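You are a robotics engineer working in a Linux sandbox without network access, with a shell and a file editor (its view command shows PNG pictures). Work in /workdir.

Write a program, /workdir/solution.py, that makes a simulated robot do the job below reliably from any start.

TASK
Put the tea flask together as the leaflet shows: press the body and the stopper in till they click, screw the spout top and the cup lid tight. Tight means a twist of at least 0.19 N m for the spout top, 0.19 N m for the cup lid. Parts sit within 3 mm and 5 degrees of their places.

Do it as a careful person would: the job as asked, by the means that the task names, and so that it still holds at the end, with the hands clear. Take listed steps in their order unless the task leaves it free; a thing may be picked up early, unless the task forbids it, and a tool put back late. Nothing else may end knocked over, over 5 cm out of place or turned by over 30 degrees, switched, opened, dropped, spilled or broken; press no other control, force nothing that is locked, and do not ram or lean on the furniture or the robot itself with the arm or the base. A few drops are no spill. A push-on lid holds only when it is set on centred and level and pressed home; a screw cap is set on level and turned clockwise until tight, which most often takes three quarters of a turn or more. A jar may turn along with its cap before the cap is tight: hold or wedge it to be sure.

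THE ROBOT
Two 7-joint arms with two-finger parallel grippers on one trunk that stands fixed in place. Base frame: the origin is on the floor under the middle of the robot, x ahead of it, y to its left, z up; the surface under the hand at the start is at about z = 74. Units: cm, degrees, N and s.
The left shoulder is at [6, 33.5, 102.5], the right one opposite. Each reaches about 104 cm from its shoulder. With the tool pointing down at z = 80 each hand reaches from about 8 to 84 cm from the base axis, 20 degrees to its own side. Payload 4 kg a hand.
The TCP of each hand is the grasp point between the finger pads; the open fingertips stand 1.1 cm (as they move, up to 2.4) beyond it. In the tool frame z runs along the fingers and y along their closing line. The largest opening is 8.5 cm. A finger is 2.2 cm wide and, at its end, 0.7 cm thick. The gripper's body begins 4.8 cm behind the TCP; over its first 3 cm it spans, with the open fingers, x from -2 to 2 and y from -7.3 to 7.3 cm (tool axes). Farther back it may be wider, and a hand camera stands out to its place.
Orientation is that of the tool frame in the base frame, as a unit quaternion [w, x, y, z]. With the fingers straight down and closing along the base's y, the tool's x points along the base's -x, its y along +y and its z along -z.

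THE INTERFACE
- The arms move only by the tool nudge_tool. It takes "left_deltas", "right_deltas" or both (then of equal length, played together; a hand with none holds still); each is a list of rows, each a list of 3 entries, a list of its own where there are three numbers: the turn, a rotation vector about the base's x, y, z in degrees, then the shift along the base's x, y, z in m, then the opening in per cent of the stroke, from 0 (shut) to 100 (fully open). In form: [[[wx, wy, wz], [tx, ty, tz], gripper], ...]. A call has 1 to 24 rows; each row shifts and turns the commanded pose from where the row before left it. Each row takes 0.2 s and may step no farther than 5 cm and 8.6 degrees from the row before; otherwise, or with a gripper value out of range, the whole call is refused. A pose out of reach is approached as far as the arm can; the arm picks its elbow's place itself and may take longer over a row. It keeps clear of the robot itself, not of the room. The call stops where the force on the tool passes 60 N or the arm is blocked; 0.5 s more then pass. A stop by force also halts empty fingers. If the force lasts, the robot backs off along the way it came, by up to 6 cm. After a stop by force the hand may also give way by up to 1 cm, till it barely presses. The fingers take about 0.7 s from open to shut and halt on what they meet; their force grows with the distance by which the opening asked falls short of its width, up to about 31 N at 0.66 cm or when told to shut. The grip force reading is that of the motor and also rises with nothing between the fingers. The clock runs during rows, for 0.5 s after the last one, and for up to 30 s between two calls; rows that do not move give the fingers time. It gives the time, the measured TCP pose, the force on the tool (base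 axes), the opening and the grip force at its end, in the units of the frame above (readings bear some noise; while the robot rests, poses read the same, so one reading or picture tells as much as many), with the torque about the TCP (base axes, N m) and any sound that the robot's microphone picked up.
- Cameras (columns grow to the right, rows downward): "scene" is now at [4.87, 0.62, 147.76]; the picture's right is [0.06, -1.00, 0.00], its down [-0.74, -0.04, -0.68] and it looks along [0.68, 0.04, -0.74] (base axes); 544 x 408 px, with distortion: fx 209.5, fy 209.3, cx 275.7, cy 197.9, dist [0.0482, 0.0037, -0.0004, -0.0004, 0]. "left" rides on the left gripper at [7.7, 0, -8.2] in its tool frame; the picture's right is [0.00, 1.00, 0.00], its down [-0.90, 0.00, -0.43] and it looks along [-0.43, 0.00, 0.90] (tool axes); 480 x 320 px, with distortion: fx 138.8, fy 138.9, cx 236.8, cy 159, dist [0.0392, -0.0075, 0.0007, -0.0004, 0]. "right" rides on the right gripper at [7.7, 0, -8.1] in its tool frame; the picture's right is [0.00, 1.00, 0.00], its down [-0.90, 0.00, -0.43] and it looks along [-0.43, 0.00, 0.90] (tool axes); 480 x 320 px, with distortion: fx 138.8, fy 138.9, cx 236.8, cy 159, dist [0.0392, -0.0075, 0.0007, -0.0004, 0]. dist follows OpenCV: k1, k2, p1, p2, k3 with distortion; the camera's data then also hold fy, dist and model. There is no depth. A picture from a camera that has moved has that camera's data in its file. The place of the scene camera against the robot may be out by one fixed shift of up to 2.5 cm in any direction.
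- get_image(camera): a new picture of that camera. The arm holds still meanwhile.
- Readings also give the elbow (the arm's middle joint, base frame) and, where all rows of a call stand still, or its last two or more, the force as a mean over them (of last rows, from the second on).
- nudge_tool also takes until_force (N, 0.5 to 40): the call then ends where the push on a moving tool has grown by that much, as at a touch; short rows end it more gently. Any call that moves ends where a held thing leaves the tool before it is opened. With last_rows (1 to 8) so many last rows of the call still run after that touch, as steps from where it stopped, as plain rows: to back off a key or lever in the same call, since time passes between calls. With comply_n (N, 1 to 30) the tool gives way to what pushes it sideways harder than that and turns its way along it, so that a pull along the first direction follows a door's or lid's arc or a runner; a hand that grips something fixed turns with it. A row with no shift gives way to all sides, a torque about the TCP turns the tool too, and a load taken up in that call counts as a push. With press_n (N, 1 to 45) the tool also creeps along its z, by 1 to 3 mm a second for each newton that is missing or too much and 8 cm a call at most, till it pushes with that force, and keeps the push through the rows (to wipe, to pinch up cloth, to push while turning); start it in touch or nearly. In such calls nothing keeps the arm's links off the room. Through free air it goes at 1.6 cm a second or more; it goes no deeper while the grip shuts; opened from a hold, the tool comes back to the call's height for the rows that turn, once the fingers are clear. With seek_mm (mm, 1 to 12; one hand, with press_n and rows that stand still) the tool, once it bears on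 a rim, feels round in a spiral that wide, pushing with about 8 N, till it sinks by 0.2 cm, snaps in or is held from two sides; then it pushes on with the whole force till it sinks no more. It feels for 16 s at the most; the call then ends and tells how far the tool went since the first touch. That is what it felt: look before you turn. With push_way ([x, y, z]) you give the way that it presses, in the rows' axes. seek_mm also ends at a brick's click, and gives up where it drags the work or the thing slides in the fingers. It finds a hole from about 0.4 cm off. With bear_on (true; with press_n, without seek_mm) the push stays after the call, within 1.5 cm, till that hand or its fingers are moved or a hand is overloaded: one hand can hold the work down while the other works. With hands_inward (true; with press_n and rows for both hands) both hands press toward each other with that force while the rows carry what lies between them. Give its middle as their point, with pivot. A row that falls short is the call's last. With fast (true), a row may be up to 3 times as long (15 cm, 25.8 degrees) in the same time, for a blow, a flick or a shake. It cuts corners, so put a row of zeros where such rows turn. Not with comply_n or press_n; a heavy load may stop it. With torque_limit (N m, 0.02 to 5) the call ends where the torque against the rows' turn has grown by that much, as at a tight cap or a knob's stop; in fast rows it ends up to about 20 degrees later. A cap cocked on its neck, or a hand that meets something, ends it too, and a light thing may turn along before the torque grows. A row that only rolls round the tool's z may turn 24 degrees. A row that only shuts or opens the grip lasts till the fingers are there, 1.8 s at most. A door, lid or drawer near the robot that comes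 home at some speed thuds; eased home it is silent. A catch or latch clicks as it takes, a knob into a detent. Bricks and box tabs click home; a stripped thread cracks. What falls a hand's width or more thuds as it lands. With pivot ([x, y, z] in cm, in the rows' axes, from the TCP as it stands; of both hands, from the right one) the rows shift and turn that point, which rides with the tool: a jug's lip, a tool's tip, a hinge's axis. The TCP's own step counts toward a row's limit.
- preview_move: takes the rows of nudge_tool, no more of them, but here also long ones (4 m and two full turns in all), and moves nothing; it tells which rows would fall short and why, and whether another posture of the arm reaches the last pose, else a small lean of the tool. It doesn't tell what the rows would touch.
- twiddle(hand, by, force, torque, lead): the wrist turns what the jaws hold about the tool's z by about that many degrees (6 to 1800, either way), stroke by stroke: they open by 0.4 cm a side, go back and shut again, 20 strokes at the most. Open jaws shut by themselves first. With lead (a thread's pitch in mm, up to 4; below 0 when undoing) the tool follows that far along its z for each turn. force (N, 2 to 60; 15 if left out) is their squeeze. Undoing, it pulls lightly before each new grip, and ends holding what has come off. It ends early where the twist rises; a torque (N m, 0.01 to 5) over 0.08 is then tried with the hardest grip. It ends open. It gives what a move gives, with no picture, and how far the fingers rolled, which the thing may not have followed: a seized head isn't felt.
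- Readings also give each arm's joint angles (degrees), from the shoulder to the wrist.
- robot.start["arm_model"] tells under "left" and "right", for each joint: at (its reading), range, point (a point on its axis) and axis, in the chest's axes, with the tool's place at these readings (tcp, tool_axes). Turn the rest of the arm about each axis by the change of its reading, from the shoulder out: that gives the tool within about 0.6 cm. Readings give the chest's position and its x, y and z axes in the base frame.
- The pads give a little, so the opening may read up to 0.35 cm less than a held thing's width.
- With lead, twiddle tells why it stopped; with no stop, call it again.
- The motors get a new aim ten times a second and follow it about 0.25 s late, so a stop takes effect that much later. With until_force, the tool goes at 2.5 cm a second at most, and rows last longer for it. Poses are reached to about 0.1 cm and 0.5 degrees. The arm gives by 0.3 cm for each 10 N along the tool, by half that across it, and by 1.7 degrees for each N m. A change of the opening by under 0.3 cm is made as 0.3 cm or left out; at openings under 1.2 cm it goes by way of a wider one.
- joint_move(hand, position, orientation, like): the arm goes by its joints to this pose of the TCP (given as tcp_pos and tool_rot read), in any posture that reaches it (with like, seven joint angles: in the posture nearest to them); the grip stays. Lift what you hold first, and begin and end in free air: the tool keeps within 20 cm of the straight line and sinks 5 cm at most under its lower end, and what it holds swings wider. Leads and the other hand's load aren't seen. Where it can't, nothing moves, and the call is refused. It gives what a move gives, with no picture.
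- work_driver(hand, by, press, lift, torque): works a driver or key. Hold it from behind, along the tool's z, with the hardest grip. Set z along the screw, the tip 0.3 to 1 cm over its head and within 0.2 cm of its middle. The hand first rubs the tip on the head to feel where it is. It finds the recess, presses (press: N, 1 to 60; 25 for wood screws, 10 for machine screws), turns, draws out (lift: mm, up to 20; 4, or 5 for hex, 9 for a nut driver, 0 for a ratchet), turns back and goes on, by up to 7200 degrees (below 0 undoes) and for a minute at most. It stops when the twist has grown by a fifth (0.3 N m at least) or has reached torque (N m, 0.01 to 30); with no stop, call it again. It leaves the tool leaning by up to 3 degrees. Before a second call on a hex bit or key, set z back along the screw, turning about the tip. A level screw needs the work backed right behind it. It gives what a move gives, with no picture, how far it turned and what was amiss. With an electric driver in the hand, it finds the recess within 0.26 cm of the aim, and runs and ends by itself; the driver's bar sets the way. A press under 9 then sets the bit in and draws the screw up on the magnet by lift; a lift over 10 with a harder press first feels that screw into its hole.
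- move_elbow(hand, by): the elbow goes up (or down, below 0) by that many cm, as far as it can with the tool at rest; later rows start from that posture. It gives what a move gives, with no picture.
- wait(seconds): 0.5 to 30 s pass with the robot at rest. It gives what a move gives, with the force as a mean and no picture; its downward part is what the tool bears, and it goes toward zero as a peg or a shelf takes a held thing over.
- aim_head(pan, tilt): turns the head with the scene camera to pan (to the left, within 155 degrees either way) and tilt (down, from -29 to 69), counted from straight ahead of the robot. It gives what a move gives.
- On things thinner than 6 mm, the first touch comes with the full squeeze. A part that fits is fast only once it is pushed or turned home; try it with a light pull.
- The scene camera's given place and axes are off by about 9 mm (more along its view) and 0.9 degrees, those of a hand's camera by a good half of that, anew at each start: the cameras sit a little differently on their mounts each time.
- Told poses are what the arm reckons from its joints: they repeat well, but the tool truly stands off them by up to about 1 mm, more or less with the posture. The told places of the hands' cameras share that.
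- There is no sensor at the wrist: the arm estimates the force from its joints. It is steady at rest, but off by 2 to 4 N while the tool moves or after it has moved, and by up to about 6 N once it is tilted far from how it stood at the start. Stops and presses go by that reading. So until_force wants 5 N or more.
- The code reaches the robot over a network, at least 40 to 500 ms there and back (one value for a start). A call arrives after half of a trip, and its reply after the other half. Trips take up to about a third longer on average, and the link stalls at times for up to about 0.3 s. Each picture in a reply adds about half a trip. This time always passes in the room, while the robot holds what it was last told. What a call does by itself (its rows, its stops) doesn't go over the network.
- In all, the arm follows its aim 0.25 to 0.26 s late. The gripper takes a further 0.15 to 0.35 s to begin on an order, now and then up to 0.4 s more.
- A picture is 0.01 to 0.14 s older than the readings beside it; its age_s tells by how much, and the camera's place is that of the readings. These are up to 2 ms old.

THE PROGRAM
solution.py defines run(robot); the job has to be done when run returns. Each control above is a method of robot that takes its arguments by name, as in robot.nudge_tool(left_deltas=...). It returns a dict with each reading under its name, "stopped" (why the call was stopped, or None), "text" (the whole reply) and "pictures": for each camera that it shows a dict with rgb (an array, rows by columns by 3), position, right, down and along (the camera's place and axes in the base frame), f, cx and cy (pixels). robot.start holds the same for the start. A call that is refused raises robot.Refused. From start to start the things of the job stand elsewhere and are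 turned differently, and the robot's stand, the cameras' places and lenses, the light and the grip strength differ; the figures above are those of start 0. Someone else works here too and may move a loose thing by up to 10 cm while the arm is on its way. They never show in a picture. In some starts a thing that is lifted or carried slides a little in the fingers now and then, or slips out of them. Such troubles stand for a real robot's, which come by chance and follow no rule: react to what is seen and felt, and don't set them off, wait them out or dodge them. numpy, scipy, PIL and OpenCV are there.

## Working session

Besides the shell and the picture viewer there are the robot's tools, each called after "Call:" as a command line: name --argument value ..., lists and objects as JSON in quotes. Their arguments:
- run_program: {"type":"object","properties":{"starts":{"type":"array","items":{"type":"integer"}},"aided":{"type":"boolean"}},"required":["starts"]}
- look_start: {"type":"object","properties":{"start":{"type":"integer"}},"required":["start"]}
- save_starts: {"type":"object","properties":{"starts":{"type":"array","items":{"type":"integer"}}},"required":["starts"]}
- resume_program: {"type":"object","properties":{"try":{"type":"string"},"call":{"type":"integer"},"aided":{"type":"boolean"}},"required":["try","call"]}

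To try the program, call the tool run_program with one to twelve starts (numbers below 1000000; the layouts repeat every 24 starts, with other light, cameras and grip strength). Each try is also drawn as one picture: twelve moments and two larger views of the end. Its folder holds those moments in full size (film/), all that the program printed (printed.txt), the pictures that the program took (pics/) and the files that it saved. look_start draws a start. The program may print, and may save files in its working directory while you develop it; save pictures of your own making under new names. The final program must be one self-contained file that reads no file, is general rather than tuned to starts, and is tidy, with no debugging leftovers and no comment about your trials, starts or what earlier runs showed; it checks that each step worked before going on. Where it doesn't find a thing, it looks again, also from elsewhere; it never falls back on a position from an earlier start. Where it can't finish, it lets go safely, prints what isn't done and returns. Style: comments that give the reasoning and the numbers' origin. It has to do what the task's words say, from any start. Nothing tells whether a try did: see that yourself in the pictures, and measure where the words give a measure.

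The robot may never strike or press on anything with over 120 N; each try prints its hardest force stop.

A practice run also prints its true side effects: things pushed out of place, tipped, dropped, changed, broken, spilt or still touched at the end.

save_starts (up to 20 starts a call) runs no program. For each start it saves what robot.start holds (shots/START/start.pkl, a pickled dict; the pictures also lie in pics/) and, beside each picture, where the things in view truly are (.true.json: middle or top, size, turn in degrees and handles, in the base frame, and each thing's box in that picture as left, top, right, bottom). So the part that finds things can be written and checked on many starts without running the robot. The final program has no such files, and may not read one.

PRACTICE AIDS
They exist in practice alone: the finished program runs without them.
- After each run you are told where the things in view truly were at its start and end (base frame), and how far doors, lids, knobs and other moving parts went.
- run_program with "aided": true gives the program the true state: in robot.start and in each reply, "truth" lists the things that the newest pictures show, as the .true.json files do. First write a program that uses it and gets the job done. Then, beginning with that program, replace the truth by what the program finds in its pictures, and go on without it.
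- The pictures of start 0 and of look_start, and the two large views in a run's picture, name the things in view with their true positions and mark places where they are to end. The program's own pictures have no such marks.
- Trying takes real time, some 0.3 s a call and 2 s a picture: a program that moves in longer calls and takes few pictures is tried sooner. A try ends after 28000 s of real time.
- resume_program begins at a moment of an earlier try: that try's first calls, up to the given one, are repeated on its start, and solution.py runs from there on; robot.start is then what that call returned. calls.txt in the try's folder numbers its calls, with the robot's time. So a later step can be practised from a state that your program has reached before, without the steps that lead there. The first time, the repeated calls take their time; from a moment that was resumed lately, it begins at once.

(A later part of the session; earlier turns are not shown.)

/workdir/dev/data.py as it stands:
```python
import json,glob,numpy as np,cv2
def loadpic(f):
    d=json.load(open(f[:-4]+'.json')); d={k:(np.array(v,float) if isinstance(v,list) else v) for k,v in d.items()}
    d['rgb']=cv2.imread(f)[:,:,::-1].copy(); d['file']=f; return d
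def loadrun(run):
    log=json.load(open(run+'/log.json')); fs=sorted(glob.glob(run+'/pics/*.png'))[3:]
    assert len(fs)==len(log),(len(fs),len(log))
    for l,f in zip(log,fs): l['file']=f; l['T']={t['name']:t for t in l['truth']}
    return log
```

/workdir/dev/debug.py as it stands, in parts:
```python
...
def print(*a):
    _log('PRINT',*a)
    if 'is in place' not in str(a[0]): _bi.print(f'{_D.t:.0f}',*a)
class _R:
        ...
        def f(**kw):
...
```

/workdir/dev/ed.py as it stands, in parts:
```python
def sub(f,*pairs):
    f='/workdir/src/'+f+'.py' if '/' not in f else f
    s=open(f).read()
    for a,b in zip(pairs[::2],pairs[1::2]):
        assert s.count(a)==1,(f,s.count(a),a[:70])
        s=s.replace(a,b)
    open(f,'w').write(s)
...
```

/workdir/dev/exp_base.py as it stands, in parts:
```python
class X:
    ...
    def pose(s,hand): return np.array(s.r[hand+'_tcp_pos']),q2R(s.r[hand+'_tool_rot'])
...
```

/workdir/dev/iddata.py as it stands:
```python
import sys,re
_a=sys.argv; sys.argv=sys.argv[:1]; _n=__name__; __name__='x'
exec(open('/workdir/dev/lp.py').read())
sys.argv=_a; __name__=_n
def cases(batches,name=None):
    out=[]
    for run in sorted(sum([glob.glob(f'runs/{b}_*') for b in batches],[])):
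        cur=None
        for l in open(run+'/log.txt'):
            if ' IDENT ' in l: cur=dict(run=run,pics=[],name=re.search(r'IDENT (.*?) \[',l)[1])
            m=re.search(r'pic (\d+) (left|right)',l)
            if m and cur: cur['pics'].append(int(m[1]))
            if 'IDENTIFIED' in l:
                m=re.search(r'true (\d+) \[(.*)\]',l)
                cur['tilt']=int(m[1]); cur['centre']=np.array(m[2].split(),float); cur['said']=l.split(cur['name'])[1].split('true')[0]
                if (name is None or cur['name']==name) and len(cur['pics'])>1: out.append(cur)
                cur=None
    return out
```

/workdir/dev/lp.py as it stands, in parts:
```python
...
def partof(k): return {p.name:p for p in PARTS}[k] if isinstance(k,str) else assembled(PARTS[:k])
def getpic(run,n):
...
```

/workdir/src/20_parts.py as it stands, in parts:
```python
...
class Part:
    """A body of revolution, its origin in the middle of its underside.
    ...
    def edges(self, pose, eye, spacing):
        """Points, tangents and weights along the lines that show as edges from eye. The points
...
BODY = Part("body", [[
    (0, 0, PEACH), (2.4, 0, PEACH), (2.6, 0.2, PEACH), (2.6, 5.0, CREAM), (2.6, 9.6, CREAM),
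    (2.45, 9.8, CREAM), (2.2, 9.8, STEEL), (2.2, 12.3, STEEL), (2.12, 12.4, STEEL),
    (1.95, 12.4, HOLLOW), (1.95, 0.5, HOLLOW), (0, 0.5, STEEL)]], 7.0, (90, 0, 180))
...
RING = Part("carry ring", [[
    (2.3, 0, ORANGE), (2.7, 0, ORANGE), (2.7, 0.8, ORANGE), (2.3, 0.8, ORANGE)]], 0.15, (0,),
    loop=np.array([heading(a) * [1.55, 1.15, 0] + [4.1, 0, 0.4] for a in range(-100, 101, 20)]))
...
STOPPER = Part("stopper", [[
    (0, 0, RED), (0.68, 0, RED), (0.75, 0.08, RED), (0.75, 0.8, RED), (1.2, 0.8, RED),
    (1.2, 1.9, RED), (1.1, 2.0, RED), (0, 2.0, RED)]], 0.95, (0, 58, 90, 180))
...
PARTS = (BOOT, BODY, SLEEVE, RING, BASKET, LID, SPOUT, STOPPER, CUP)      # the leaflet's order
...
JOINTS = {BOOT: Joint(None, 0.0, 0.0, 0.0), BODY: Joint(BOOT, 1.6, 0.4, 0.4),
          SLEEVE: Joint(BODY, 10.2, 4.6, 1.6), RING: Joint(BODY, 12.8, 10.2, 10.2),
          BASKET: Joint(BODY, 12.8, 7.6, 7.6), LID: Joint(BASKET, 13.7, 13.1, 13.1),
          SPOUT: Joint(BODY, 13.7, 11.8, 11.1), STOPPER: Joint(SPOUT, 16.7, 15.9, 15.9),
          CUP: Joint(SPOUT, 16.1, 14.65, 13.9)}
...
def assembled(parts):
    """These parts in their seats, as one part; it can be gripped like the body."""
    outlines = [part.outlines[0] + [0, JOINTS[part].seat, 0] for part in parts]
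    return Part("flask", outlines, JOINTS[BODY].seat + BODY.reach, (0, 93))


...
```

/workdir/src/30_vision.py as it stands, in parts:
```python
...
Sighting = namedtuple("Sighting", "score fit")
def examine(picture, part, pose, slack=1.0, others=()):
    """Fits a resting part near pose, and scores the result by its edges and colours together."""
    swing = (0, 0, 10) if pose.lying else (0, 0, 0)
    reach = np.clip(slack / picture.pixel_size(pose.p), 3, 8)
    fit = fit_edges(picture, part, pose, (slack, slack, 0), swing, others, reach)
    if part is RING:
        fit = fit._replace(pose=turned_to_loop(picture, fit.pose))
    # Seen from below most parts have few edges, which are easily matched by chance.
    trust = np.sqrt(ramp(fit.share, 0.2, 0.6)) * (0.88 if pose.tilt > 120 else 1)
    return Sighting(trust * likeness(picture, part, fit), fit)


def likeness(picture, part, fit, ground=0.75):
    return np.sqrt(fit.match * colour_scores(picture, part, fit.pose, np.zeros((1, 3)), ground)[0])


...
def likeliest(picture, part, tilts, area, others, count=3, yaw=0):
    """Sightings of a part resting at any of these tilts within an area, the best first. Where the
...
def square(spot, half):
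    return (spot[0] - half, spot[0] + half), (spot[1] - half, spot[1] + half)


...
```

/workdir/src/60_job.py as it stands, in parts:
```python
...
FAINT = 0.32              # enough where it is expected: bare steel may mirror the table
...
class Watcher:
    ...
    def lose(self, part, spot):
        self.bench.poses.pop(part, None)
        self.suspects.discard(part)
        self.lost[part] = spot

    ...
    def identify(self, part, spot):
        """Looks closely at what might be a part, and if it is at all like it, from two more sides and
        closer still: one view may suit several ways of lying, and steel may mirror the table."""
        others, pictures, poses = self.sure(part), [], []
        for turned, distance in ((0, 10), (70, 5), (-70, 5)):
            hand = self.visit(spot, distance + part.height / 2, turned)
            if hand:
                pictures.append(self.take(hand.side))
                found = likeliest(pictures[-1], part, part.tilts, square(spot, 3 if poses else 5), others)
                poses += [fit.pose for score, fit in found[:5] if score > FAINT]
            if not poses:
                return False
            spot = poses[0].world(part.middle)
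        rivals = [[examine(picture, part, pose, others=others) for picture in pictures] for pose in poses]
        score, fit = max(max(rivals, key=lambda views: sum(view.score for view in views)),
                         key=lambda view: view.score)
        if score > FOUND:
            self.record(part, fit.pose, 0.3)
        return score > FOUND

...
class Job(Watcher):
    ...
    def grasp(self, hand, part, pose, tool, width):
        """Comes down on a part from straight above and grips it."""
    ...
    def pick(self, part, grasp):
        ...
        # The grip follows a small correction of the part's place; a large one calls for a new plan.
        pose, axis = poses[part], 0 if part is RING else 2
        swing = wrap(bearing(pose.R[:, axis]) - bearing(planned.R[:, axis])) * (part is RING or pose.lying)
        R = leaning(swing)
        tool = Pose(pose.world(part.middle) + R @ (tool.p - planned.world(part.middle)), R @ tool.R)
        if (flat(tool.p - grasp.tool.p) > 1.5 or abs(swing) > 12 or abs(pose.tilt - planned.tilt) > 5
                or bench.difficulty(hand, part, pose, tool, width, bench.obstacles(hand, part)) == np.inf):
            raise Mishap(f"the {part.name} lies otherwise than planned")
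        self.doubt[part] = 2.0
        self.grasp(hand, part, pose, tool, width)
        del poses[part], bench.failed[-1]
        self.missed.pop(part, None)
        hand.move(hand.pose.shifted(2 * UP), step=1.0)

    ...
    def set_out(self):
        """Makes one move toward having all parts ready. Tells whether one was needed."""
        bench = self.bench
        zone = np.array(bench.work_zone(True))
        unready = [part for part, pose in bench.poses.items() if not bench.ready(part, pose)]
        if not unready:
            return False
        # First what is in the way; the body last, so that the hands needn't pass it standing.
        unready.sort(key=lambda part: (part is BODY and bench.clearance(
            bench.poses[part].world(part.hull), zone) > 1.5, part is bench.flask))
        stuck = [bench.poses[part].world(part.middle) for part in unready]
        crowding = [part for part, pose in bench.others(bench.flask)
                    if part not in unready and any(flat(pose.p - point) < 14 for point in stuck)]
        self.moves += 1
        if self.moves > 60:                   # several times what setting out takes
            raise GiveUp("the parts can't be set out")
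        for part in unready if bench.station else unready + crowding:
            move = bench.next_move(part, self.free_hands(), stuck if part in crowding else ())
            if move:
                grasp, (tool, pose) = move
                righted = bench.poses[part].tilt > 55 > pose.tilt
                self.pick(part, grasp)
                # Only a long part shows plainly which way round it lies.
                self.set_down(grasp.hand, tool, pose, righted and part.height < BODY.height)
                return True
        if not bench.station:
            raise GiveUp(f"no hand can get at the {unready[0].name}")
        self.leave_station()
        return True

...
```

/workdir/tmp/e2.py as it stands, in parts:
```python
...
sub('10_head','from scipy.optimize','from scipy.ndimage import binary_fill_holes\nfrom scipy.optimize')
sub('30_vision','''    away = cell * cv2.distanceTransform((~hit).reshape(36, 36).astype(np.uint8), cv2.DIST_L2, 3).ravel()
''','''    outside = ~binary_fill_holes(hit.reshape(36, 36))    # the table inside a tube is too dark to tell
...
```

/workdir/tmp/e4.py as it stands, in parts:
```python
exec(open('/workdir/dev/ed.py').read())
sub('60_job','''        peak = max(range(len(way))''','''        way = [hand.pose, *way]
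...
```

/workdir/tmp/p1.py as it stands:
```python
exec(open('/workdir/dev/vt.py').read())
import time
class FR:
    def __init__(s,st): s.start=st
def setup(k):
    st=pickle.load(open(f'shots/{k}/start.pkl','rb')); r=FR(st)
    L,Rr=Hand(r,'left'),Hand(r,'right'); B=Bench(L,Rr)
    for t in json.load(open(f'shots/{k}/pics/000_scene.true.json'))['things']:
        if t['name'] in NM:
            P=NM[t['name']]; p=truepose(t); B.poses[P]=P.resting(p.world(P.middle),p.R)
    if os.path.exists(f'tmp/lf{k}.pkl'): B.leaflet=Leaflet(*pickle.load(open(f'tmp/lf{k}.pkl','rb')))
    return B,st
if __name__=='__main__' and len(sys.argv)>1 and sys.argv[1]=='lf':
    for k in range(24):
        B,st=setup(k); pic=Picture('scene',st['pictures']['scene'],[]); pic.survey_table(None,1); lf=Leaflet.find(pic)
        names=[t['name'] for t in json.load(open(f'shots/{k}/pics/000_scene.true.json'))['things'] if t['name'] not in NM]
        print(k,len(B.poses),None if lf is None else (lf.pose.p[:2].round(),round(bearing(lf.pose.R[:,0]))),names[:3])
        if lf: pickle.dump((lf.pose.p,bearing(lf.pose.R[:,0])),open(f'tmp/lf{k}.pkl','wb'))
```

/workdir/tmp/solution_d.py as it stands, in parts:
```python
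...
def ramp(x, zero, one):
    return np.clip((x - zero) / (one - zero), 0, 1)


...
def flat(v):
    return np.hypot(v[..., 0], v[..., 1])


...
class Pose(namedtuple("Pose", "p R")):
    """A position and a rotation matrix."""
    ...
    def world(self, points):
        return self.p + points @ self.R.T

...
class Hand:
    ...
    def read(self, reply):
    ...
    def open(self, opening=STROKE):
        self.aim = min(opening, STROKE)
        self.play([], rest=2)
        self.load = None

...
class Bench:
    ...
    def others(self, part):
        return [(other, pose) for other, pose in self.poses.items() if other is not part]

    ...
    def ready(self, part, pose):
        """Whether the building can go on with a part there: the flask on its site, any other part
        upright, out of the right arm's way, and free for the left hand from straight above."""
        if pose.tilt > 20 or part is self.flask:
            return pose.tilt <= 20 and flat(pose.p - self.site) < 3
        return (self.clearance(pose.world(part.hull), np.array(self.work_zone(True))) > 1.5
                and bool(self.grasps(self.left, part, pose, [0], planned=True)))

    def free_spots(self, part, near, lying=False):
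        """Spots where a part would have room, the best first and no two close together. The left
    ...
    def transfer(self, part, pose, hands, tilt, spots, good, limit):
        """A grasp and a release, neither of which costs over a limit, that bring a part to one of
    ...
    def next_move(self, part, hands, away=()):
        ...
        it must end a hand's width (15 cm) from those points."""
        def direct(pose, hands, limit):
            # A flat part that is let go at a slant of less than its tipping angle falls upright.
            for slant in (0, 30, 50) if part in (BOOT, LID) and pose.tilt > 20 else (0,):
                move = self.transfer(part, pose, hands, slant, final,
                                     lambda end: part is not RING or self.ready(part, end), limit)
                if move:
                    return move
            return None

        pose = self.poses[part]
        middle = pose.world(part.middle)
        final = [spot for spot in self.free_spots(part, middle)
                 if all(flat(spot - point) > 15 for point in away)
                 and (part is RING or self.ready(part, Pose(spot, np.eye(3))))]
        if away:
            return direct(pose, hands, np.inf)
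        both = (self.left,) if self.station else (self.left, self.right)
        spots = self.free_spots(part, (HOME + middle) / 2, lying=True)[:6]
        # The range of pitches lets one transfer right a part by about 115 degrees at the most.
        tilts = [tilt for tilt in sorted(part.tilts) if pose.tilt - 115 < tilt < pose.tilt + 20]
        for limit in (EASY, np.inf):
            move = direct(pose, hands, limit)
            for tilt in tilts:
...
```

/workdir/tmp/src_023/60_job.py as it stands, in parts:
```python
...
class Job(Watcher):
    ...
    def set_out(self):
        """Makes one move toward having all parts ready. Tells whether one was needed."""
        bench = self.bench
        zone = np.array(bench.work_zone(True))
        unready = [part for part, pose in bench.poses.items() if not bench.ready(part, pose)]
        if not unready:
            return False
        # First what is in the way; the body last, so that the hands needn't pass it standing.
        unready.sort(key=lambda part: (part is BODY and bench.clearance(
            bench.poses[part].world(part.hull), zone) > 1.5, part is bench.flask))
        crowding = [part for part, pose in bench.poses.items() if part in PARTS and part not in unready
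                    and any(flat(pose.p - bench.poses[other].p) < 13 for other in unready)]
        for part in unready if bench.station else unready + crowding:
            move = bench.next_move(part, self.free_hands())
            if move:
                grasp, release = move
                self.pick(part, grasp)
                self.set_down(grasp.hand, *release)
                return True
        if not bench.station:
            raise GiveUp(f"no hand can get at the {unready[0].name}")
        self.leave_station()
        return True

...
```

```bash
cd /workdir; cat src/40_arms.py; cat dev/exp13.py dev/build.sh dev/mc.sh; ls runs | tail -8
```

```text
# ---------------------------------------------------------------------------------------------
# The arms
# ---------------------------------------------------------------------------------------------

UPPER_ARM, FOREARM, HAND = 42.1, 31.4, 30.95       # link lengths, from the robot's arm model
REACH = UPPER_ARM + FOREARM - 1.2                  # of the wrist; beyond it the elbow may lock straight
STROKE = 8.5


class Load(namedtuple("Load", "part pose width")):
    """A held part, its pose in the tool frame, and its width between the pads."""

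    @property
    def upright(self):
        """The tool's pitch at which it stands upright."""
        x, _, z = self.pose.R[:, 2]
        return np.degrees(np.arctan2(x, -z))


def centred(pose):
    """A pose in the tool frame as the closed fingers leave it: its axis midway between them."""
    x, _, z = pose.R[:, 2]
    swing = np.degrees(np.cross(pose.R[:, 2], unit(np.array([x, 0, z]))))
    return Pose(pose.p * [1, 0, 1], turn(swing) @ pose.R)


class Hand:
    """One arm: its readings, its moves, and what it can reach."""

    def __init__(self, robot, side):
        self.robot, self.side = robot, side
        self.sign = 1 if side == "left" else -1
        self.shoulder = np.array([6.0, 33.5 * self.sign, 102.5])
        # At home the fingers lean back, out of the head's view, while the upper arm still leans
        # forward: where that stands upright the shoulder may flip over.
        self.home = Pose(np.array([22.5, 39.0 * self.sign, 91.0]), pointing(0, -30))
        self.aim, self.load = STROKE, None
        self.clicked = False          # whether a push fit has been heard to snap in
        self.read(robot.start)

    def read(self, reply):
        w, x, y, z = reply[self.side + "_tool_rot"]
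        self.pose = Pose(np.array(reply[self.side + "_tcp_pos"], float),
                         Rotation.from_quat([x, y, z, w]).as_matrix())
        self.opening = reply[self.side + "_grip_width"]
        self.elbow = np.array(reply[self.side + "_elbow"], float)
        angles = reply[self.side + "_joint angles"]
        self.swivel = -self.sign * angles[2]         # of the elbow, outward from the upright
        self.flipped = angles[5] < 0 or abs(angles[4]) > 100      # the wrist is bent the other way
        self.roll = -self.sign * angles[6]           # anticlockwise, seen from above

    def call(self, control, **arguments):
        try:
            reply = getattr(self.robot, control)(**arguments)
        except self.robot.Refused as refusal:
            raise Mishap(f"the {self.side} arm refused a move: {refusal}") from refusal
        self.read(reply)
        self.clicked |= any(line.startswith("heard") and "snap" in line for line in reply["text"].split("\n"))
        return reply

    def play(self, way, step=4.0, rest=1, **options):
        """Goes through these poses in rows of step cm at most. Returns the last reply.

        The rows start from the measured pose, so the resting rows at the end matter: without them
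        the reading lags, and the next move overshoots by as much. The arm's aim moves in whole
        millimetres, and turns by no less than about half a degree."""
        rows, last, grip = [], self.pose, float(np.clip(100 * self.aim / STROKE, 0, 100))
        for pose in way:
            shift, swing = np.round(pose.p - last.p, 1), turn_between(last.R, pose.R)
            swing *= np.linalg.norm(swing) > 0.4
            count = int(max(np.linalg.norm(shift) / step, np.linalg.norm(swing) / 8.2)) + 1
            rows += count * [[(swing / count).tolist(), (shift / count / 100).tolist(), grip]]
            last = Pose(last.p + shift, turn(swing) @ last.R)
        rows += rest * [[[0, 0, 0], [0, 0, 0], grip]]
        for first in range(0, len(rows), 24):
            reply = self.call("nudge_tool", **{self.side + "_deltas": rows[first:first + 24]}, **options)
            if reply["stopped"]:
                break
        if self.load and self.aim == 0 and not self.holds(self.load.width):
            raise Mishap(f"the {self.load.part.name} slipped out of the fingers")
        return reply

    def move(self, *way, **options):
        """A move that must reach its end."""
        stopped = self.play(way, **options)["stopped"]
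        if stopped or np.linalg.norm(self.pose.p - way[-1].p) > 1.0:
            raise Mishap(f"the {self.side} arm fell short: {stopped}")

    def settle(self, goal):
        """Moves to a pose close by, as nearly as the arm can."""
        for _ in range(3):
            if (np.abs(self.pose.p - goal.p).max() < 0.065
                    and np.linalg.norm(turn_between(self.pose.R, goal.R)) < 0.7):
                break
            self.move(goal, step=2.0)

    def feel_down(self, depth, step, force):
        """Goes straight down that far, or till it is pushed back with a force. Returns what is left."""
        goal = self.pose.shifted(-depth * UP)
        stopped = self.play([goal], step, until_force=force)["stopped"]
        short = self.pose.p[2] - goal.p[2]
        if short > 0.2 and not stopped:          # the arm has given way; its aim is still at the goal
            self.play([self.pose.shifted(short * UP)], step=0.6)
        return short

    def swing(self, goal, posture):
        """Goes to a pose by the joints, which can turn the wrist over as rows can't."""
        x, y, z, w = Rotation.from_matrix(goal.R).as_quat().tolist()
        self.call("joint_move", hand=self.side, position=goal.p.tolist(), orientation=[w, x, y, z],
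                  like=posture)
        self.move(goal)

    def twist(self, by, torque):
        """Turns a cap along its thread of 3.5 mm pitch. Returns why that ended."""
        reply = self.call("twiddle", hand=self.side, by=by, force=25, torque=torque, lead=3.5 * np.sign(by))
        return reply["stopped"] or ""

    def open(self, opening=STROKE):
        self.aim = min(opening, STROKE)
        self.play([], rest=2)
        self.load = None

    def close(self, width):
        """Shuts the fingers with their whole force, and tells whether they hold something that wide."""
        self.aim = 0
        self.play([], rest=2)
        return self.holds(width)

    def holds(self, width):
        return -0.45 < self.opening - width < 0.3        # the pads give by up to 0.35 cm

    def boxes(self, own_camera):
        """The arm as frames with boxes in them, without those that its own camera sits in or behind."""
        boxes = hand_boxes(np.clip(self.opening, 0, STROKE))
        if own_camera:
            return [(self.pose, boxes[:-4])]
        frames, wrist = [(self.pose, boxes)], self.pose.p - HAND * self.pose.R[:, 2]
        for start, length, half in ((wrist, FOREARM, 5), (self.shoulder, UPPER_ARM, 7)):
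            x, y, z = unit(self.elbow - start)
            frames.append((Pose(start, leaning(bearing([x, y]), np.degrees(np.arccos(z)))),
                           np.array([[(-half, -half, -half), (half, half, length + half)]])))
        return frames

    def azimuth(self, spot):
        return bearing(spot - self.shoulder)

    def angles(self, tool):
        """A pose's yaw, pitch and lean, the yaw wound the way in which the wrist has to turn to it."""
        yaw, azimuth = bearing(tool.R[:, 1]) + 90, self.azimuth(tool.p)
        wound = self.roll / 2 if tool is self.pose else 0
        pitch = bearing(heading(yaw) @ tool.R[:, ::2])
        lean = -np.degrees(np.arcsin(np.clip(tool.R[2, 1], -1, 1)))
        return np.array([azimuth + wound + wrap(yaw - azimuth - wound), pitch, lean])

    def drawn_in(self, tool, rise=0.0):
        """A pose, moved toward the shoulder till it is within reach, also when raised by so much."""
        reach = tool.p - HAND * tool.R[:, 2] - self.shoulder
        excess = flat(reach) - np.sqrt(REACH ** 2 - max(-reach[2], reach[2] + rise) ** 2)
        return tool.shifted(-max(excess, 0) * heading(bearing(reach)))

    def strain(self, tool):
        """0 for a pose that is easy to hold with the elbow up, rising to infinity at the arm's limits.

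        These are the stretched arm, the upright upper arm, the roll's end (175 degrees), the wrist's
        bend (117), and the straight wrist, where small moves make the elbow swing widely."""
        z = tool.R[:, 2]
        reach = tool.p - HAND * z - self.shoulder
        span = np.linalg.norm(reach)
        if not 27 < span < REACH:
            return np.inf
        way, along = reach / span, (FOREARM ** 2 - UPPER_ARM ** 2 + span ** 2) / (2 * span)
        upward = unit(UP - way[2] * way)
        forearm = along * way - np.sqrt(FOREARM ** 2 - along ** 2) * upward
        upper, forearm = reach - forearm, unit(forearm)
        hinge, level = unit(np.cross(forearm, z)), np.cross(upward, way)
        bend = np.degrees(np.arccos(np.clip(forearm @ z, -1, 1)))
        twist = np.degrees(np.arctan2(np.cross(level, hinge) @ forearm, hinge @ level))
        roll = np.degrees(np.arctan2(np.cross(tool.R[:, 1], hinge) @ z, -hinge @ tool.R[:, 1]))
        if not 10 < bend < 110 or abs(roll) > 152 or abs(twist) > 125 or upper[:2] @ unit(way[:2]) < 4:
            return np.inf
        # The arm spares its wrist a far roll or twist by swinging its elbow to the left, by these
        # centimetres a degree. The wall may stop the left elbow 15 cm beyond its shoulder.
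        outward = upper[1] + max(0.11 * roll + 0.2 * max(-twist, 0), 0)
        if self.side == "left" and (outward > 8 or roll > 80 + 35 * ramp(upper[1], -8, -20)):
            return np.inf
        return (ramp(bend, 28, 10) + ramp(abs(roll), 60, 152) + ramp(abs(twist), 60, 125)
                + ramp(span, 69, 73))




# test: parts are dropped from the moving hand, one after another; the program has to find and right them
_so=Job.set_out; _X={}
DROPS=lambda rng:[STOPPER,LID,STOPPER]+[[SPOUT,BASKET,CUP,RING,BOOT,SLEEVE,SPOUT,LID][i] for i in rng.permutation(8)[:3]]+[STOPPER]
def _set_out(s):
    B=s.bench
    if 'todo' not in _X:
        k=int(abs(s.robot.start['left_tcp_pos'][0])*100)+int(s.robot.start['pictures']['scene']['f']*10); _X['rng']=rng=np.random.default_rng(k)
        _X['todo']=DROPS(rng); _X['last']=None
    rng=_X['rng']; last=_X['last']
    if last is not None and B.poses[last].tilt>20:
        move=B.next_move(last,s.free_hands()); s.moves+=1
        if not move or s.moves>25: return _so(s)
        g,(tool,pose)=move; r=B.poses[last].tilt>55>pose.tilt; s.pick(last,g); s.set_down(g.hand,tool,pose,r); return True
    if last is not None: print('  =>',last.name,'true tilt',_D.T[last]['tilt']); _X['last']=None
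    while _X['todo']:
        part=_X['todo'].pop(); pose=B.poses[part]
        spots=B.free_spots(part,np.array([52.,0,TABLE]),True)[:6]
        move=B.transfer(part,pose,s.free_hands(),0,spots,lambda end:True,np.inf)
        if move:
            h=move[0].hand; s.pick(part,move[0]); tool=move[1][0]; H=rng.choice([2,4,7,11,16]); d=heading(rng.uniform(0,360))
            s.travel(h,tool.shifted(H*UP-2*d))
            h.aim=STROKE; h.play([tool.shifted(H*UP+d)],step=rng.uniform(.6,1.2),rest=4)
            _X['last']=part
            raise Mishap(f'DROP {part.name} from {H}')
    raise GiveUp('test over; tilts '+str({p.name[-4:]:round(t['tilt']) for p,t in _D.T.items() if t['tilt']>3}))
Job.set_out=_set_out
_wrap(Watcher,'identify',after=lambda s,r,part,spot:print('  id',r and round(s.bench.poses[part].tilt),'true',_D.T[part]['tilt']) if not r or abs(s.bench.poses[part].tilt-_D.T[part]['tilt'])>8 or _D.T[part]['tilt']>5 else 0)
_run2=run
def run(robot): _X.clear(); _run2(robot)
#!/bin/bash
cd /workdir
if [ "$1" = final ]; then cat src/*.py > solution.py; else cat src/*.py dev/debug.py $@ > solution.py; fi
python3 -c "exec(open('solution.py').read())" && wc -l solution.py
#!/bin/bash
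# mc.sh first last mode
cd /workdir; export OMP_NUM_THREADS=1 OPENBLAS_NUM_THREADS=1
python3 dev/mc.py $1 $2 2 $3 > tmp/mc0.txt 2>&1 &
python3 dev/mc.py $(($1+1)) $2 2 $3 > tmp/mc1.txt 2>&1
wait; cat tmp/mc0.txt tmp/mc1.txt | sort -n > tmp/mc_$3.txt
echo "mode $3: $(grep -c ' ok ' tmp/mc_$3.txt) ok, $(grep -c FAIL tmp/mc_$3.txt) failed, $(grep -c '!' tmp/mc_$3.txt) with mishaps"
041_start4018
041_start4019
042_start4100
042_start4101
042_start4102
042_start4103
042_start4104
042_start4105
```

```bash
cd /workdir; cat dev/lp.py dev/ed.py; cat dev/debug.py; ls tmp/i*.py
```

```text
exec(open('/workdir/dev/vt.py').read())
from data import loadpic
def partof(k): return {p.name:p for p in PARTS}[k] if isinstance(k,str) else assembled(PARTS[:k])
def getpic(run,n):
    D=pickle.load(open(run+'/pics.pkl','rb')); d=[x for x in D if x['n']==n][0]
    fs=sorted(glob.glob(run+'/pics/*.png'))[3:]
    if len(fs)>len(D): fs=fs[len(fs)-len(D):]
    pic=Picture(d['cam'],loadpic(fs[n-1]),[(Pose(*f),b) for f,b in d['boxes']]); corr(pic,d['error']); pic.file=fs[n-1]
    lf=None
    if d['leaflet']: lf=Leaflet(d['leaflet'][0],bearing(d['leaflet'][1][:,0]))
    pic.survey_table(lf,0.3); d['P']={partof(k):Pose(*v) for k,v in d['poses'].items()}
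    return pic,d
def draw(run,n,scale=2):
    pic,d=getpic(run,n); im=cv2.resize((255*(pic.rgb/255)**0.8).astype(np.uint8),None,fx=scale,fy=scale,interpolation=cv2.INTER_CUBIC)
    items=[(P,q,(0,255,0),pic.pose) for P,q in d['P'].items() if not any(f[1]==(P.name if P in PARTS else len(P.outlines)) for f in d['fits'])]
    best={}
    for who,k,p0,p1,m,s,cp in d['fits']:
        if k not in best or m>best[k][0]+0.02: best[k]=(m,p1,cp)
    items+=[(partof(k),Pose(*p1),[(255,0,255),(255,255,0),(0,255,255)][i%3],Pose(*cp)) for i,(k,(m,p1,cp)) in enumerate(best.items())]
    for P,q,col,cp in items:
        pic.pose=cp
        for u in visible_edges(pic,P,q,[(A,a) for A,a,_,_ in items if A is not P and A in PARTS])[1]: cv2.circle(im,tuple(int(x) for x in (16*((u+.5)*scale-.5))),10,col,-1,cv2.LINE_AA,4)
    return im
if __name__=='__main__':
    # lp.py cols scale run:n[@x0,y0,x1,y1] ...
    ims=[]; sc=float(sys.argv[2])
    for a in sys.argv[3:]:
        crop=None
        if '@' in a: a,c=a.split('@'); crop=[int(int(x)*sc) for x in c.split(',')]
        r,n=a.split(':'); im=draw(glob.glob(f'runs/{r}')[0],int(n),sc)
        if crop: im=im[crop[1]:crop[3],crop[0]:crop[2]].copy()
        ims.append(label(im,a))
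    H=max(i.shape[0] for i in ims); W=max(i.shape[1] for i in ims)
    sheet([np.pad(i,((0,H-i.shape[0]),(0,W-i.shape[1]),(0,0))) for i in ims],int(sys.argv[1]))
def sub(f,*pairs):
    f='/workdir/src/'+f+'.py' if '/' not in f else f
    s=open(f).read()
    for a,b in zip(pairs[::2],pairs[1::2]):
        assert s.count(a)==1,(f,s.count(a),a[:70])
        s=s.replace(a,b)
    open(f,'w').write(s)
def between(f,a,b,new):
    f='/workdir/src/'+f+'.py' if '/' not in f else f
    s=open(f).read(); assert s.count(a)==1,(f,s.count(a),a)
    i=s.index(a); j=s.index(b,i+1) if b else len(s)
    open(f,'w').write(s[:i]+new+s[j:])


# ===== DEVELOPMENT ONLY =====
import pickle as _pk, time as _tm, traceback as _tb, builtins as _bi
_NM={'flask boot':BOOT,'flask body':BODY,'cork sleeve':SLEEVE,'carry ring':RING,'tea basket':BASKET,'strainer lid':LID,'spout top':SPOUT,'stopper':STOPPER,'cup lid':CUP}
class _D: t=0; T={}; lines=[]; n=0; calls=0; job=None; pics=[]
def _log(*a):
    _D.lines.append(f'{_D.t:6.1f} c{_D.calls} '+' '.join(str(np.round(x,2)) if isinstance(x,(np.ndarray,float)) else str(x) for x in a))
def print(*a):
    _log('PRINT',*a)
    if 'is in place' not in str(a[0]): _bi.print(f'{_D.t:.0f}',*a)
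class _R:
    def __init__(s,r): s.r=r; s.start=r.start; s.Refused=r.Refused
    def __getattr__(s,name):
        def f(**kw):
            rep=getattr(s.r,name)(**kw); _D.calls+=1; _D.t=rep.get('t',_D.t)
            for t in rep.get('truth',[]):
                if t['name'] in _NM: _D.T[_NM[t['name']]]=t
            if name!='get_image':
                h=kw.get('hand') or ('left' if 'left_deltas' in kw else 'right')
                extra=[l for l in rep['text'].split('\n') if l!=rep['stopped'] and not l.startswith(('t:','left_','right_','chest','head','left joints allow','right joints allow','hardest','stops so','stopped'))]
                opt={k:v for k,v in kw.items() if k in('until_force','press_n','seek_mm','by')}
                _log('   .',name[:5],h[0],len(kw.get(h+'_deltas',[])),opt or '',rep[h+'_tcp_pos'],'F',rep[h+'_force'],'w',rep[h+'_grip_width'],'q',[round(q) for q in rep[h+'_joint angles']],rep['stopped'] or '',extra or '')
            return rep
        return f
def _true(part):
    t=_D.T.get(part)
    if t is None: return None
    c=np.array(t['centre'],float)
    return c-1.55*heading(t['yaw']) if part is RING else c
def _err(part,pose):
    p=part if part in PARTS else BOOT; c=_true(p)
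    return '' if c is None else f"err{np.round(pose.world(p.middle)-c,2)} tilt{_D.T[p]['tilt']}"
def _wrap(cls,name,before=None,after=None):
    f=getattr(cls,name)
    def g(s,*a,**k):
        if before: before(s,*a,**k)
        r=f(s,*a,**k)
        if after: after(s,r,*a,**k)
        return r
    setattr(cls,name,g)
def _key(p): return p.name if p in PARTS else len(p.outlines)
def _took(s,pic,cam):
    _D.n+=1; _D.pic=pic; _log('  pic',_D.n,cam,'call',_D.calls)
    _D.pics.append(dict(n=_D.n,call=_D.calls,cam=cam,error=s.mounts[cam].error.copy(),boxes=[(tuple(f),b) for f,b in pic.robot_boxes],poses={_key(p):tuple(q) for p,q in s.bench.poses.items()},
        load=[(_key(h.load.part),tuple(h.pose@h.load.pose)) for h in (s.left,s.right) if h.load],fits=[],truth={p.name:t for p,t in _D.T.items()},leaflet=s.bench.leaflet and tuple(s.bench.leaflet.pose)))
_wrap(Watcher,'take',after=_took)
_wrap(Watcher,'locate',after=lambda s,r,pic,part:_log('    locate',part.name,'none' if r is None else f'{r.score:.2f} D{np.linalg.norm(r.fit.pose.p-pic.pose.p):.0f} '+_err(part,r.fit.pose)))
_wrap(Watcher,'record',before=lambda s,part,pose,d:_log('  record',part.name,pose.p,round(pose.tilt),d,_err(part,pose)))
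_wrap(Watcher,'lose',before=lambda s,part,spot:_log('  LOSE',part.name,spot,_true(part)))
for _n in ('calibrate','survey'): _wrap(Watcher,_n,after=lambda s,r,*a:_log('CAL',{k:(len(m.notes),m.error.round(2).tolist()) for k,m in s.mounts.items()}))
_wrap(Watcher,'glance',after=lambda s,r,*a,**k:s.suspects and _log('  SUSPECTS',k,[p.name for p in s.suspects]))
_wrap(Watcher,'suspect',before=lambda s,part:_log('  SUSPECT',part.name,s.bench.poses[part].p,_true(part)))
_wrap(Job,'put_aside',before=lambda s,h:_log('ASIDE',h.load.part.name,h.pose.p))
_wrap(Watcher,'search_near',before=lambda s,part,spot:_log('SEARCH',part.name,spot,_true(part)))
_wrap(Watcher,'identify',before=lambda s,part,spot:_log('IDENT',part.name,spot),after=lambda s,r,part,spot:_log('IDENTIFIED',part.name,r,r and round(s.bench.poses[part].tilt),r and round(bearing(s.bench.poses[part].R[:,2])),'true',_D.T.get(part,{}).get('tilt'),_true(part)))
_wrap(Job,'pick',before=lambda s,part,g:_log('PICK',part.name,g.hand.side,g.tool.p,np.round(g.hand.angles(g.tool)),round(g.cost,1)))
_wrap(Job,'set_down',before=lambda s,h,tool,pose,*a,**k:_log('SET',pose.p,round(pose.tilt),np.round(h.angles(tool))))
_wrap(Job,'mount',before=lambda s,part:_log('MOUNT',part.name,s.perched and s.perched.p))
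_wrap(Job,'sight_flask',after=lambda s,r,part:_log('  flask',s.bench.poses[s.bench.flask].p,_err(s.bench.flask,s.bench.poses[s.bench.flask])))
_wrap(Job,'sight_load',after=lambda s,r:_log('  load',r,s.left.load.pose.p,'pitch',s.left.angles(s.holding_at(HOME))[1],'at',s.load_pose().p,_err(s.left.load.part,s.load_pose())))
_wrap(Job,'find_on_flask',after=lambda s,r,part:_log('  onflask',r and (r.p-s.on_axis(JOINTS[part].seat).p),r and float(r.tilt),_D.T.get(part,{}).get('foot_top_z'),_D.T.get(part,{}).get('tilt')))
_fe=fit_edges
def fit_edges(picture,part,pose,shift,*a,**k):
    r=_fe(picture,part,pose,shift,*a,**k)
    import sys
    who=sys._getframe(1).f_code.co_name
    if who not in('examine','note') and _D.pics:
        _D.pics[-1]['fits'].append((who,_key(part),tuple(pose),tuple(r.pose),r.match,r.share,tuple(picture.pose)))
        _log('      fit',who,part.name,r.pose.p-pose.p,'tilt',float(r.pose.tilt),'m',float(r.match),'s',float(r.share))
    return r
_lk=likeness
def likeness(picture,part,fit,ground=0.75):
    r=_lk(picture,part,fit,ground)
    import sys
    who=sys._getframe(1).f_code.co_name
    if who!='examine': _log('      like',who,part.name,float(r))
    return r
_run=run
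def run(robot):
    _D.lines=[]; _D.T={}; _D.n=0; _D.calls=0; _D.pics=[]; _D.t=0; t0=_tm.process_time()
    try: _run(_R(robot))
    except Exception: _bi.print(_tb.format_exc()[-900:])
    _bi.print('cpu',round(_tm.process_time()-t0),'pics',_D.n,'calls',_D.calls)
    open('log.txt','w').write('\n'.join(_D.lines)+'\n'); _pk.dump(_D.pics,open('pics.pkl','wb'))
tmp/i1.py
tmp/i2.py
tmp/i3.py
```

```bash
cd /workdir; cat dev/mc.py; cat tmp/i1.py
```

```text
"""Planner stress test on a stand-in robot: mc.py first last step mode   (mode 0 plain, 1 mover, 2 mover+drops)"""
__name__='x'
exec(open('/workdir/tmp/p1.py').read())
import builtins,traceback
class W: pass
def play(s,way,step=4.0,rest=1,**o):
    for p in way:
        if len(way)>3 and s.strain(p)==np.inf and np.linalg.norm(p.p-s.home.p)>14: W.bad.append((s.side[0],*p.p.round(),*np.round(s.angles(p))))
        s.pose=p
    y=s.angles(Pose(*s.pose))[0]-s.azimuth(s.pose.p); s.roll=y
    if s.load and s.aim==0 and len(way)>3 and W.mode>=2 and W.rng.random()<0.07:
        P=s.load.part; at=way[W.rng.integers(len(way))]; s.pose=at
        for _ in range(200):
            tilt=P.tilts[W.rng.integers(len(P.tilts))]; q=P.resting(at.p+W.rng.normal(0,5,3),leaning(W.rng.uniform(0,360),tilt))
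            if free(P,q,0.6): break
        W.true[P]=q; s.opening=0; W.ev.append(f'DROP {P.name[-4:]} {q.world(P.middle)[:2].round()} t{tilt} y{bearing(q.R[:,0]):.0f}')
        raise Mishap('slipped')
    return {'stopped':'snap' if o.get('until_force')==PRESS else None}
def free(P,q,gap):
    B=W.job.bench; rows=[[-50,150,200,150,100,200],[25,-155,200,-155,100,100]]
    for o,p in W.true.items():
        if o is not P: rows+=o.footprints(p)
    if B.flask in B.poses and B.flask is not BOOT: rows+=B.flask.footprints(B.poses[B.flask])
    if B.station: rows+=B.work_zone(False)[:1]
    h=q.world(P.hull); h[:,2]=TABLE
    return B.gaps(h,np.array(rows))[0].min()>gap and h[:,0].min()>30 and h[:,0].max()<100
def close(s,w): s.aim=0; s.opening=w; return True
def opn(s,o=STROKE): s.aim=s.opening=min(o,STROKE); s.load=None
def swing(s,g,p): s.pose=g; s.swivel=0; s.roll=0; s.flipped=False
def feel(s,depth,step,force):
    if force==PRESS: s.clicked=True; return 0
    s.pose=s.pose.shifted(-depth*UP); return 0
Hand.play,Hand.close,Hand.open,Hand.swing,Hand.feel_down=play,close,opn,swing,feel
Hand.twist=lambda s,by,t:'rose to the torque'
def fit_edges(pic,part,pose,*a,**k): return Fit(pose,1,1,None)
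def likeness(*a,**k): return 1
class Sim(Job):
    def take(s,c): return None
    def survey(s):
        for h in (s.left,s.right): h.swing(h.home,None)
        for P,q in W.true.items(): s.record(P,q,0.2)
        s.surveyed=True
    def look(s,hand,target=None):
        q=W.true[target]
        if flat(q.p-s.bench.poses[target].p)>3: s.lose(target,s.bench.poses[target].p); return False
        s.bench.poses[target]=q; return True
    def search(s,part):
        if part not in W.true: s.perched=s.on_axis(JOINTS[part].seat); del s.lost[part]; return
        s.visit(W.true[part].world(part.middle),10+part.height/2); s.record(part,W.true[part],0.3)
    def pick(s,part,g):
        W.picks+=1
        if W.mode>=1 and W.picks==W.when:
            q0=W.true[part]
            for _ in range(200):
                q=part.resting(q0.world(part.middle)+W.rng.uniform(4,10)*heading(W.rng.uniform(0,360)),leaning(W.rng.uniform(-30,30))@q0.R)
                if free(part,q,1.5): W.true[part]=q; W.ev.append(f'MOVE {part.name[-4:]} {q.world(part.middle)[:2].round()}'); break
        W.ev.append(f'{part.name[-4:]}{g.hand.side[0].upper()}{g.hand.angles(g.tool)[1]:.0f}'+(f'${g.cost:.1f}' if g.cost>2 else '')); W.cost=max(W.cost,g.cost)
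        super().pick(part,g); del W.true[part]
    def set_down(s,hand,tool,pose,doubtful):
        P=hand.load.part
        W.ev[-1]+=f'>{pose.p[0]:.0f},{pose.p[1]:.0f}'+(f't{pose.tilt:.0f}' if pose.tilt>5 else '')
        s.travel(hand,tool.shifted(1.8*UP))
        tilt=min(P.tilts,key=lambda t:abs(t-pose.tilt)) if pose.tilt>55 else 0
        W.true[P]=P.resting(pose.world(P.middle)+W.rng.normal(0,0.15,3),leaning(bearing(pose.R[:,2 if 20<tilt<160 else 0])+W.rng.normal(0,2),tilt))
        m=W.mode; W.mode=0
        try: super().set_down(hand,tool,pose,doubtful)
        finally: W.mode=m
    def glance(s,strict=False): pass
    def identify(s,part,spot): s.visit(spot,10+part.height/2)
    def sight_flask(s,part): pass
    def sight_load(s): return True
    def add(s,part):
        W.true.pop(part,None); super().add(part)
def print(*a):
    if 'in place' not in str(a[0]) and 'slipped' not in str(a[0]) and "isn't where" not in str(a[0]): W.ev.append('!'+str(a[0]))
def trial(n,mode):
    k=n%24; B,st=setup(k); W.rng=np.random.default_rng(n); W.mode=mode; W.ev=[]; W.bad=[]; W.picks=0; W.cost=0; W.when=W.rng.integers(1,14)
    r=FR(st); r.Refused=KeyError; job=W.job=Sim(r); lf=B.leaflet or Leaflet([88,0],0); t0=time.process_time()
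    job.bench.leaflet=Leaflet(lf.pose.p+W.rng.uniform(-1,1,3)*[1,2,0],bearing(lf.pose.R[:,0])+W.rng.choice([-3,0,0,3]))
    W.true={P:P.resting(q.world(P.middle)+W.rng.normal(0,0.1,3),leaning(W.rng.normal(0,1.5))@q.R) for P,q in B.poses.items()}
    try: job.work(); res='ok'
    except GiveUp as e: res='FAIL '+str(e)
    except Exception: res='FAIL '+traceback.format_exc()[-400:]
    ev=[e for i,e in enumerate(W.ev) if e not in W.ev[max(0,i-2):i]]
    return res,f'{n} ({k}) {res} cpu{time.process_time()-t0:.0f} picks{W.picks} max{W.cost:.1f} bad{len(W.bad)}{W.bad[:1] if W.bad else ""} | '+' '.join(ev)
if len(sys.argv)>4:
    a,b,c,mode=map(int,sys.argv[1:5])
    for n in range(a,b,c): builtins.print(trial(n,mode)[1].replace('np.float64',''),flush=True)
exec(open('/workdir/dev/iddata.py').read())
C=cases(['042'],'stopper'); ims=[]
print(len(C),[(c['tilt'],c['said']) for c in C])
pick=[[c for c in C if abs(c['tilt']-t)<3][k] for t in (0,58,90,180) for k in (0,2)]
for c in pick:
    for n in c['pics']:
        pic,d=getpic(c['run'],n); t=min(STOPPER.tilts,key=lambda t:abs(t-c['tilt']))
        s=likeliest(pic,STOPPER,[t],square(c['centre'],2),[])[0]
        im=overlay(pic,[(STOPPER,s.fit.pose)],size=int(2.0/pic.pixel_size(c['centre'])))
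        ims.append(cv2.resize(label(im,f"{c['tilt']} {s.score:.2f} m{s.fit.match:.2f} D{np.linalg.norm(pic.pose.p-c['centre']):.0f} b{bearing(s.fit.pose.R[:,2]):.0f}"),(250,250)))
sheet(ims,6)
```

```bash
cd /workdir; cat > tmp/e1.py <<'EOF'
exec(open('/workdir/dev/ed.py').read())
sub('30_vision',
'''    # Seen from below most parts have few edges, which are easily matched by chance.
    trust = np.sqrt(ramp(fit.share, 0.2, 0.6)) * (0.88 if pose.tilt > 120 else 1)
    return Sighting(trust * likeness(picture, part, fit), fit)
''',
'''    trust = np.sqrt(ramp(fit.share, 0.2, 0.6)) * odds(part, pose)
    return Sighting(trust * likeness(picture, part, fit), fit)


def odds(part, pose):
    """Discounts the poses that are easily matched by chance. Seen from below most parts have few
    edges. The stopper looks much alike from all sides, so lying it gains by having a yaw to choose."""
    if part is STOPPER:
        return 0.96 if pose.lying else 1.0
    return 0.88 if pose.tilt > 120 else 1.0
''')
sub('60_job',
'''                found = likeliest(pictures[-1], part, part.tilts, square(spot, 3 if poses else 5), others)
                poses += [fit.pose for score, fit in found[:5] if score > FAINT]
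''',
'''                found = likeliest(pictures[-1], part, part.tilts, square(spot, 3 if poses else 5), others, 2)
                poses += [fit.pose for score, fit in found if score > FAINT]
''')
EOF
python3 tmp/e1.py
cat > tmp/i4.py <<'EOF'
exec(open('/workdir/dev/iddata.py').read())
C=cases(sys.argv[1].split(','))
for c in C[int(sys.argv[2])::2]:
    part=partof(c['name']); pictures=[]; poses=[]; spot=c['centre']+[0.5,0.3,0]
    for n in c['pics']:
        pic,d=getpic(c['run'],n); others=[(P,q) for P,q in d['P'].items() if P is not part]
        pictures.append(pic)
        found=likeliest(pic,part,part.tilts,square(spot,3 if poses else 5),others,2)
        poses+=[f.pose for s,f in found if s>FAINT]
        if poses: spot=poses[0].world(part.middle)
    if not poses: print(c['name'],c['tilt'],'none'); continue
    rivals=[[examine(p,part,q,others=others) for p in pictures] for q in poses]
    S=np.array([np.mean([v.score for v in r]) for r in rivals]); T=np.array([round(q.tilt) for q in poses])
    good=np.abs(T-c['tilt'])<12
    print(c['name'],c['tilt'],T[S.argmax()],'OK' if good[S.argmax()] else 'WRONG',round(S[good].max(initial=0)-S[~good].max(initial=0),3),round(S.max(),2),flush=True)
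EOF
export OMP_NUM_THREADS=1; (python3 tmp/i4.py 042 0 > tmp/i4_0.txt & python3 tmp/i4.py 042 1 > tmp/i4_1.txt; wait); sort tmp/i4_0.txt tmp/i4_1.txt | awk '{printf "%s; ", $0} END{print ""}'
```

```text
body 90 90 OK 0.715 0.71; carry ring 0 0 OK 0.8 0.8; carry ring 0 0 OK 0.828 0.83; carry ring 0 0 OK 0.83 0.83; carry ring 0 0 OK 0.837 0.84; cork sleeve 0 0 OK 0.274 0.64; cork sleeve 0 0 OK 0.303 0.63; cup lid 0 0 OK 0.72 0.72; cup lid 0 0 OK 0.731 0.73; spout top 0 0 OK 0.278 0.76; spout top 0 0 OK 0.3 0.76; spout top 0 0 OK 0.3 0.78; spout top 0 0 OK 0.311 0.77; spout top 0 0 OK 0.333 0.78; spout top 0 0 OK 0.34 0.78; stopper 0 0 OK 0.018 0.76; stopper 0 0 OK 0.021 0.75; stopper 0 0 OK 0.03 0.8; stopper 0 0 OK 0.033 0.78; stopper 0 0 OK 0.037 0.78; stopper 0 0 OK 0.039 0.81; stopper 0 0 OK 0.041 0.77; stopper 0 0 OK 0.045 0.8; stopper 0 0 OK 0.047 0.79; stopper 0 0 OK 0.048 0.81; stopper 0 0 OK 0.05 0.83; stopper 0 0 OK 0.061 0.82; stopper 0 0 OK 0.062 0.81; stopper 0 0 OK 0.069 0.82; stopper 0 0 OK 0.105 0.85; stopper 180 180 OK 0.106 0.73; stopper 180 180 OK 0.107 0.75; stopper 180 180 OK 0.109 0.78; stopper 180 180 OK 0.123 0.8; stopper 180 180 OK 0.124 0.78; stopper 180 180 OK 0.129 0.8; stopper 180 180 OK 0.132 0.75; stopper 58 58 OK 0.073 0.77; stopper 58 58 OK 0.128 0.77; stopper 58 58 OK 0.145 0.78; stopper 59 58 OK 0.014 0.74; stopper 59 58 OK 0.073 0.74; stopper 59 58 OK 0.119 0.75; stopper 90 90 OK 0.073 0.76; stopper 90 90 OK 0.088 0.76; stopper 90 90 OK 0.094 0.77; stopper 90 90 OK 0.106 0.78; stopper 90 90 OK 0.114 0.79; stopper 90 90 OK 0.146 0.77; stopper 90 90 OK 0.152 0.78; strainer lid 0 0 OK 0.189 0.8; strainer lid 0 0 OK 0.19 0.74; strainer lid 0 0 OK 0.202 0.8; strainer lid 0 0 OK 0.215 0.81; strainer lid 0 0 OK 0.237 0.78; strainer lid 137 136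 OK 0.272 0.67; tea basket 0 0 OK 0.26 0.68; tea basket 0 0 OK 0.261 0.68; tea basket 86 86 OK 0.169 0.53; 
```

```bash
cd /workdir; cat > tmp/e2.py <<'EOF'
exec(open('/workdir/dev/ed.py').read())
sub('20_parts',
'''    """These parts in their seats, as one part; it can be gripped like the body."""
    outlines = [part.outlines[0] + [0, JOINTS[part].seat, 0] for part in parts]
    return Part("flask", outlines, JOINTS[BODY].seat + BODY.reach, (0, 93))
''',
'''    """These parts in their seats, as one part. It is gripped like the body; once the ring is on,
    above that, and no deeper than the 5.5 cm that keep the palm off its top."""
    outlines = [part.outlines[0] + [0, JOINTS[part].seat, 0] for part in parts]
    reach = JOINTS[BODY].seat + BODY.reach
    if RING in parts:
        reach = max(JOINTS[RING].seat + RING.height + 0.3, np.vstack(outlines)[:, 1].max() - 5.5)
    return Part("flask", outlines, reach, (0, 93))
''')
sub('50_plan',
'''        def direct(pose, hands, limit):
''',
'''        def good(end):
            # The ring must be left free for a new grip; on the flask, its loop clear of the right hand.
            return self.ready(part, end) if part is RING else part in PARTS or abs(end.R[0, 0]) > 0.8

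        def direct(pose, hands, limit):
''',
'''                move = self.transfer(part, pose, hands, slant, final,
                                     lambda end: part is not RING or self.ready(part, end), limit)
''',
'''                move = self.transfer(part, pose, hands, slant, final, good, limit)
''',
'''        final = [spot for spot in self.free_spots(part, middle)
                 if all(flat(spot - point) > 15 for point in away)
                 and (part is RING or self.ready(part, Pose(spot, np.eye(3))))]
''',
'''        passing = part is self.flask and bool(away)          # it will come back to its site
        final = [spot for spot in self.free_spots(part, middle, passing)
                 if all(flat(spot - point) > 15 for point in away)
                 and (passing or part is RING or self.ready(part, Pose(spot, np.eye(3))))]
''')
sub('60_job',
'''        crowding = [part for part, pose in bench.others(bench.flask)
                    if part not in unready and any(flat(pose.p - point) < 14 for point in stuck)]
''',
'''        crowding = [part for part, pose in bench.poses.items()
                    if part not in unready and any(flat(pose.p - point) < 14 for point in stuck)]
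        crowding.sort(key=lambda part: part is bench.flask)
''',
'''        self.doubt[part] = 2.0
        self.grasp(hand, part, pose, tool, width)
        del poses[part], bench.failed[-1]
''',
'''        self.lose(part, pose.world(part.middle))      # if the grip fails, it may lie otherwise than it seemed
        self.grasp(hand, part, pose, tool, width)
        del self.lost[part], bench.failed[-1]
''')
EOF
cp -r src tmp/src_e0; dev/mc.sh 0 192 2; cp tmp/mc_2.txt tmp/mc_2_before.txt; python3 tmp/e2.py; awk 'length>110' src/*.py; grep FAIL tmp/mc_2_before.txt | cut -c1-400
```

```text
Still running in the background as job /tmp/bash_jobs.1000/0f2b56124b36 (pid 12710).
```

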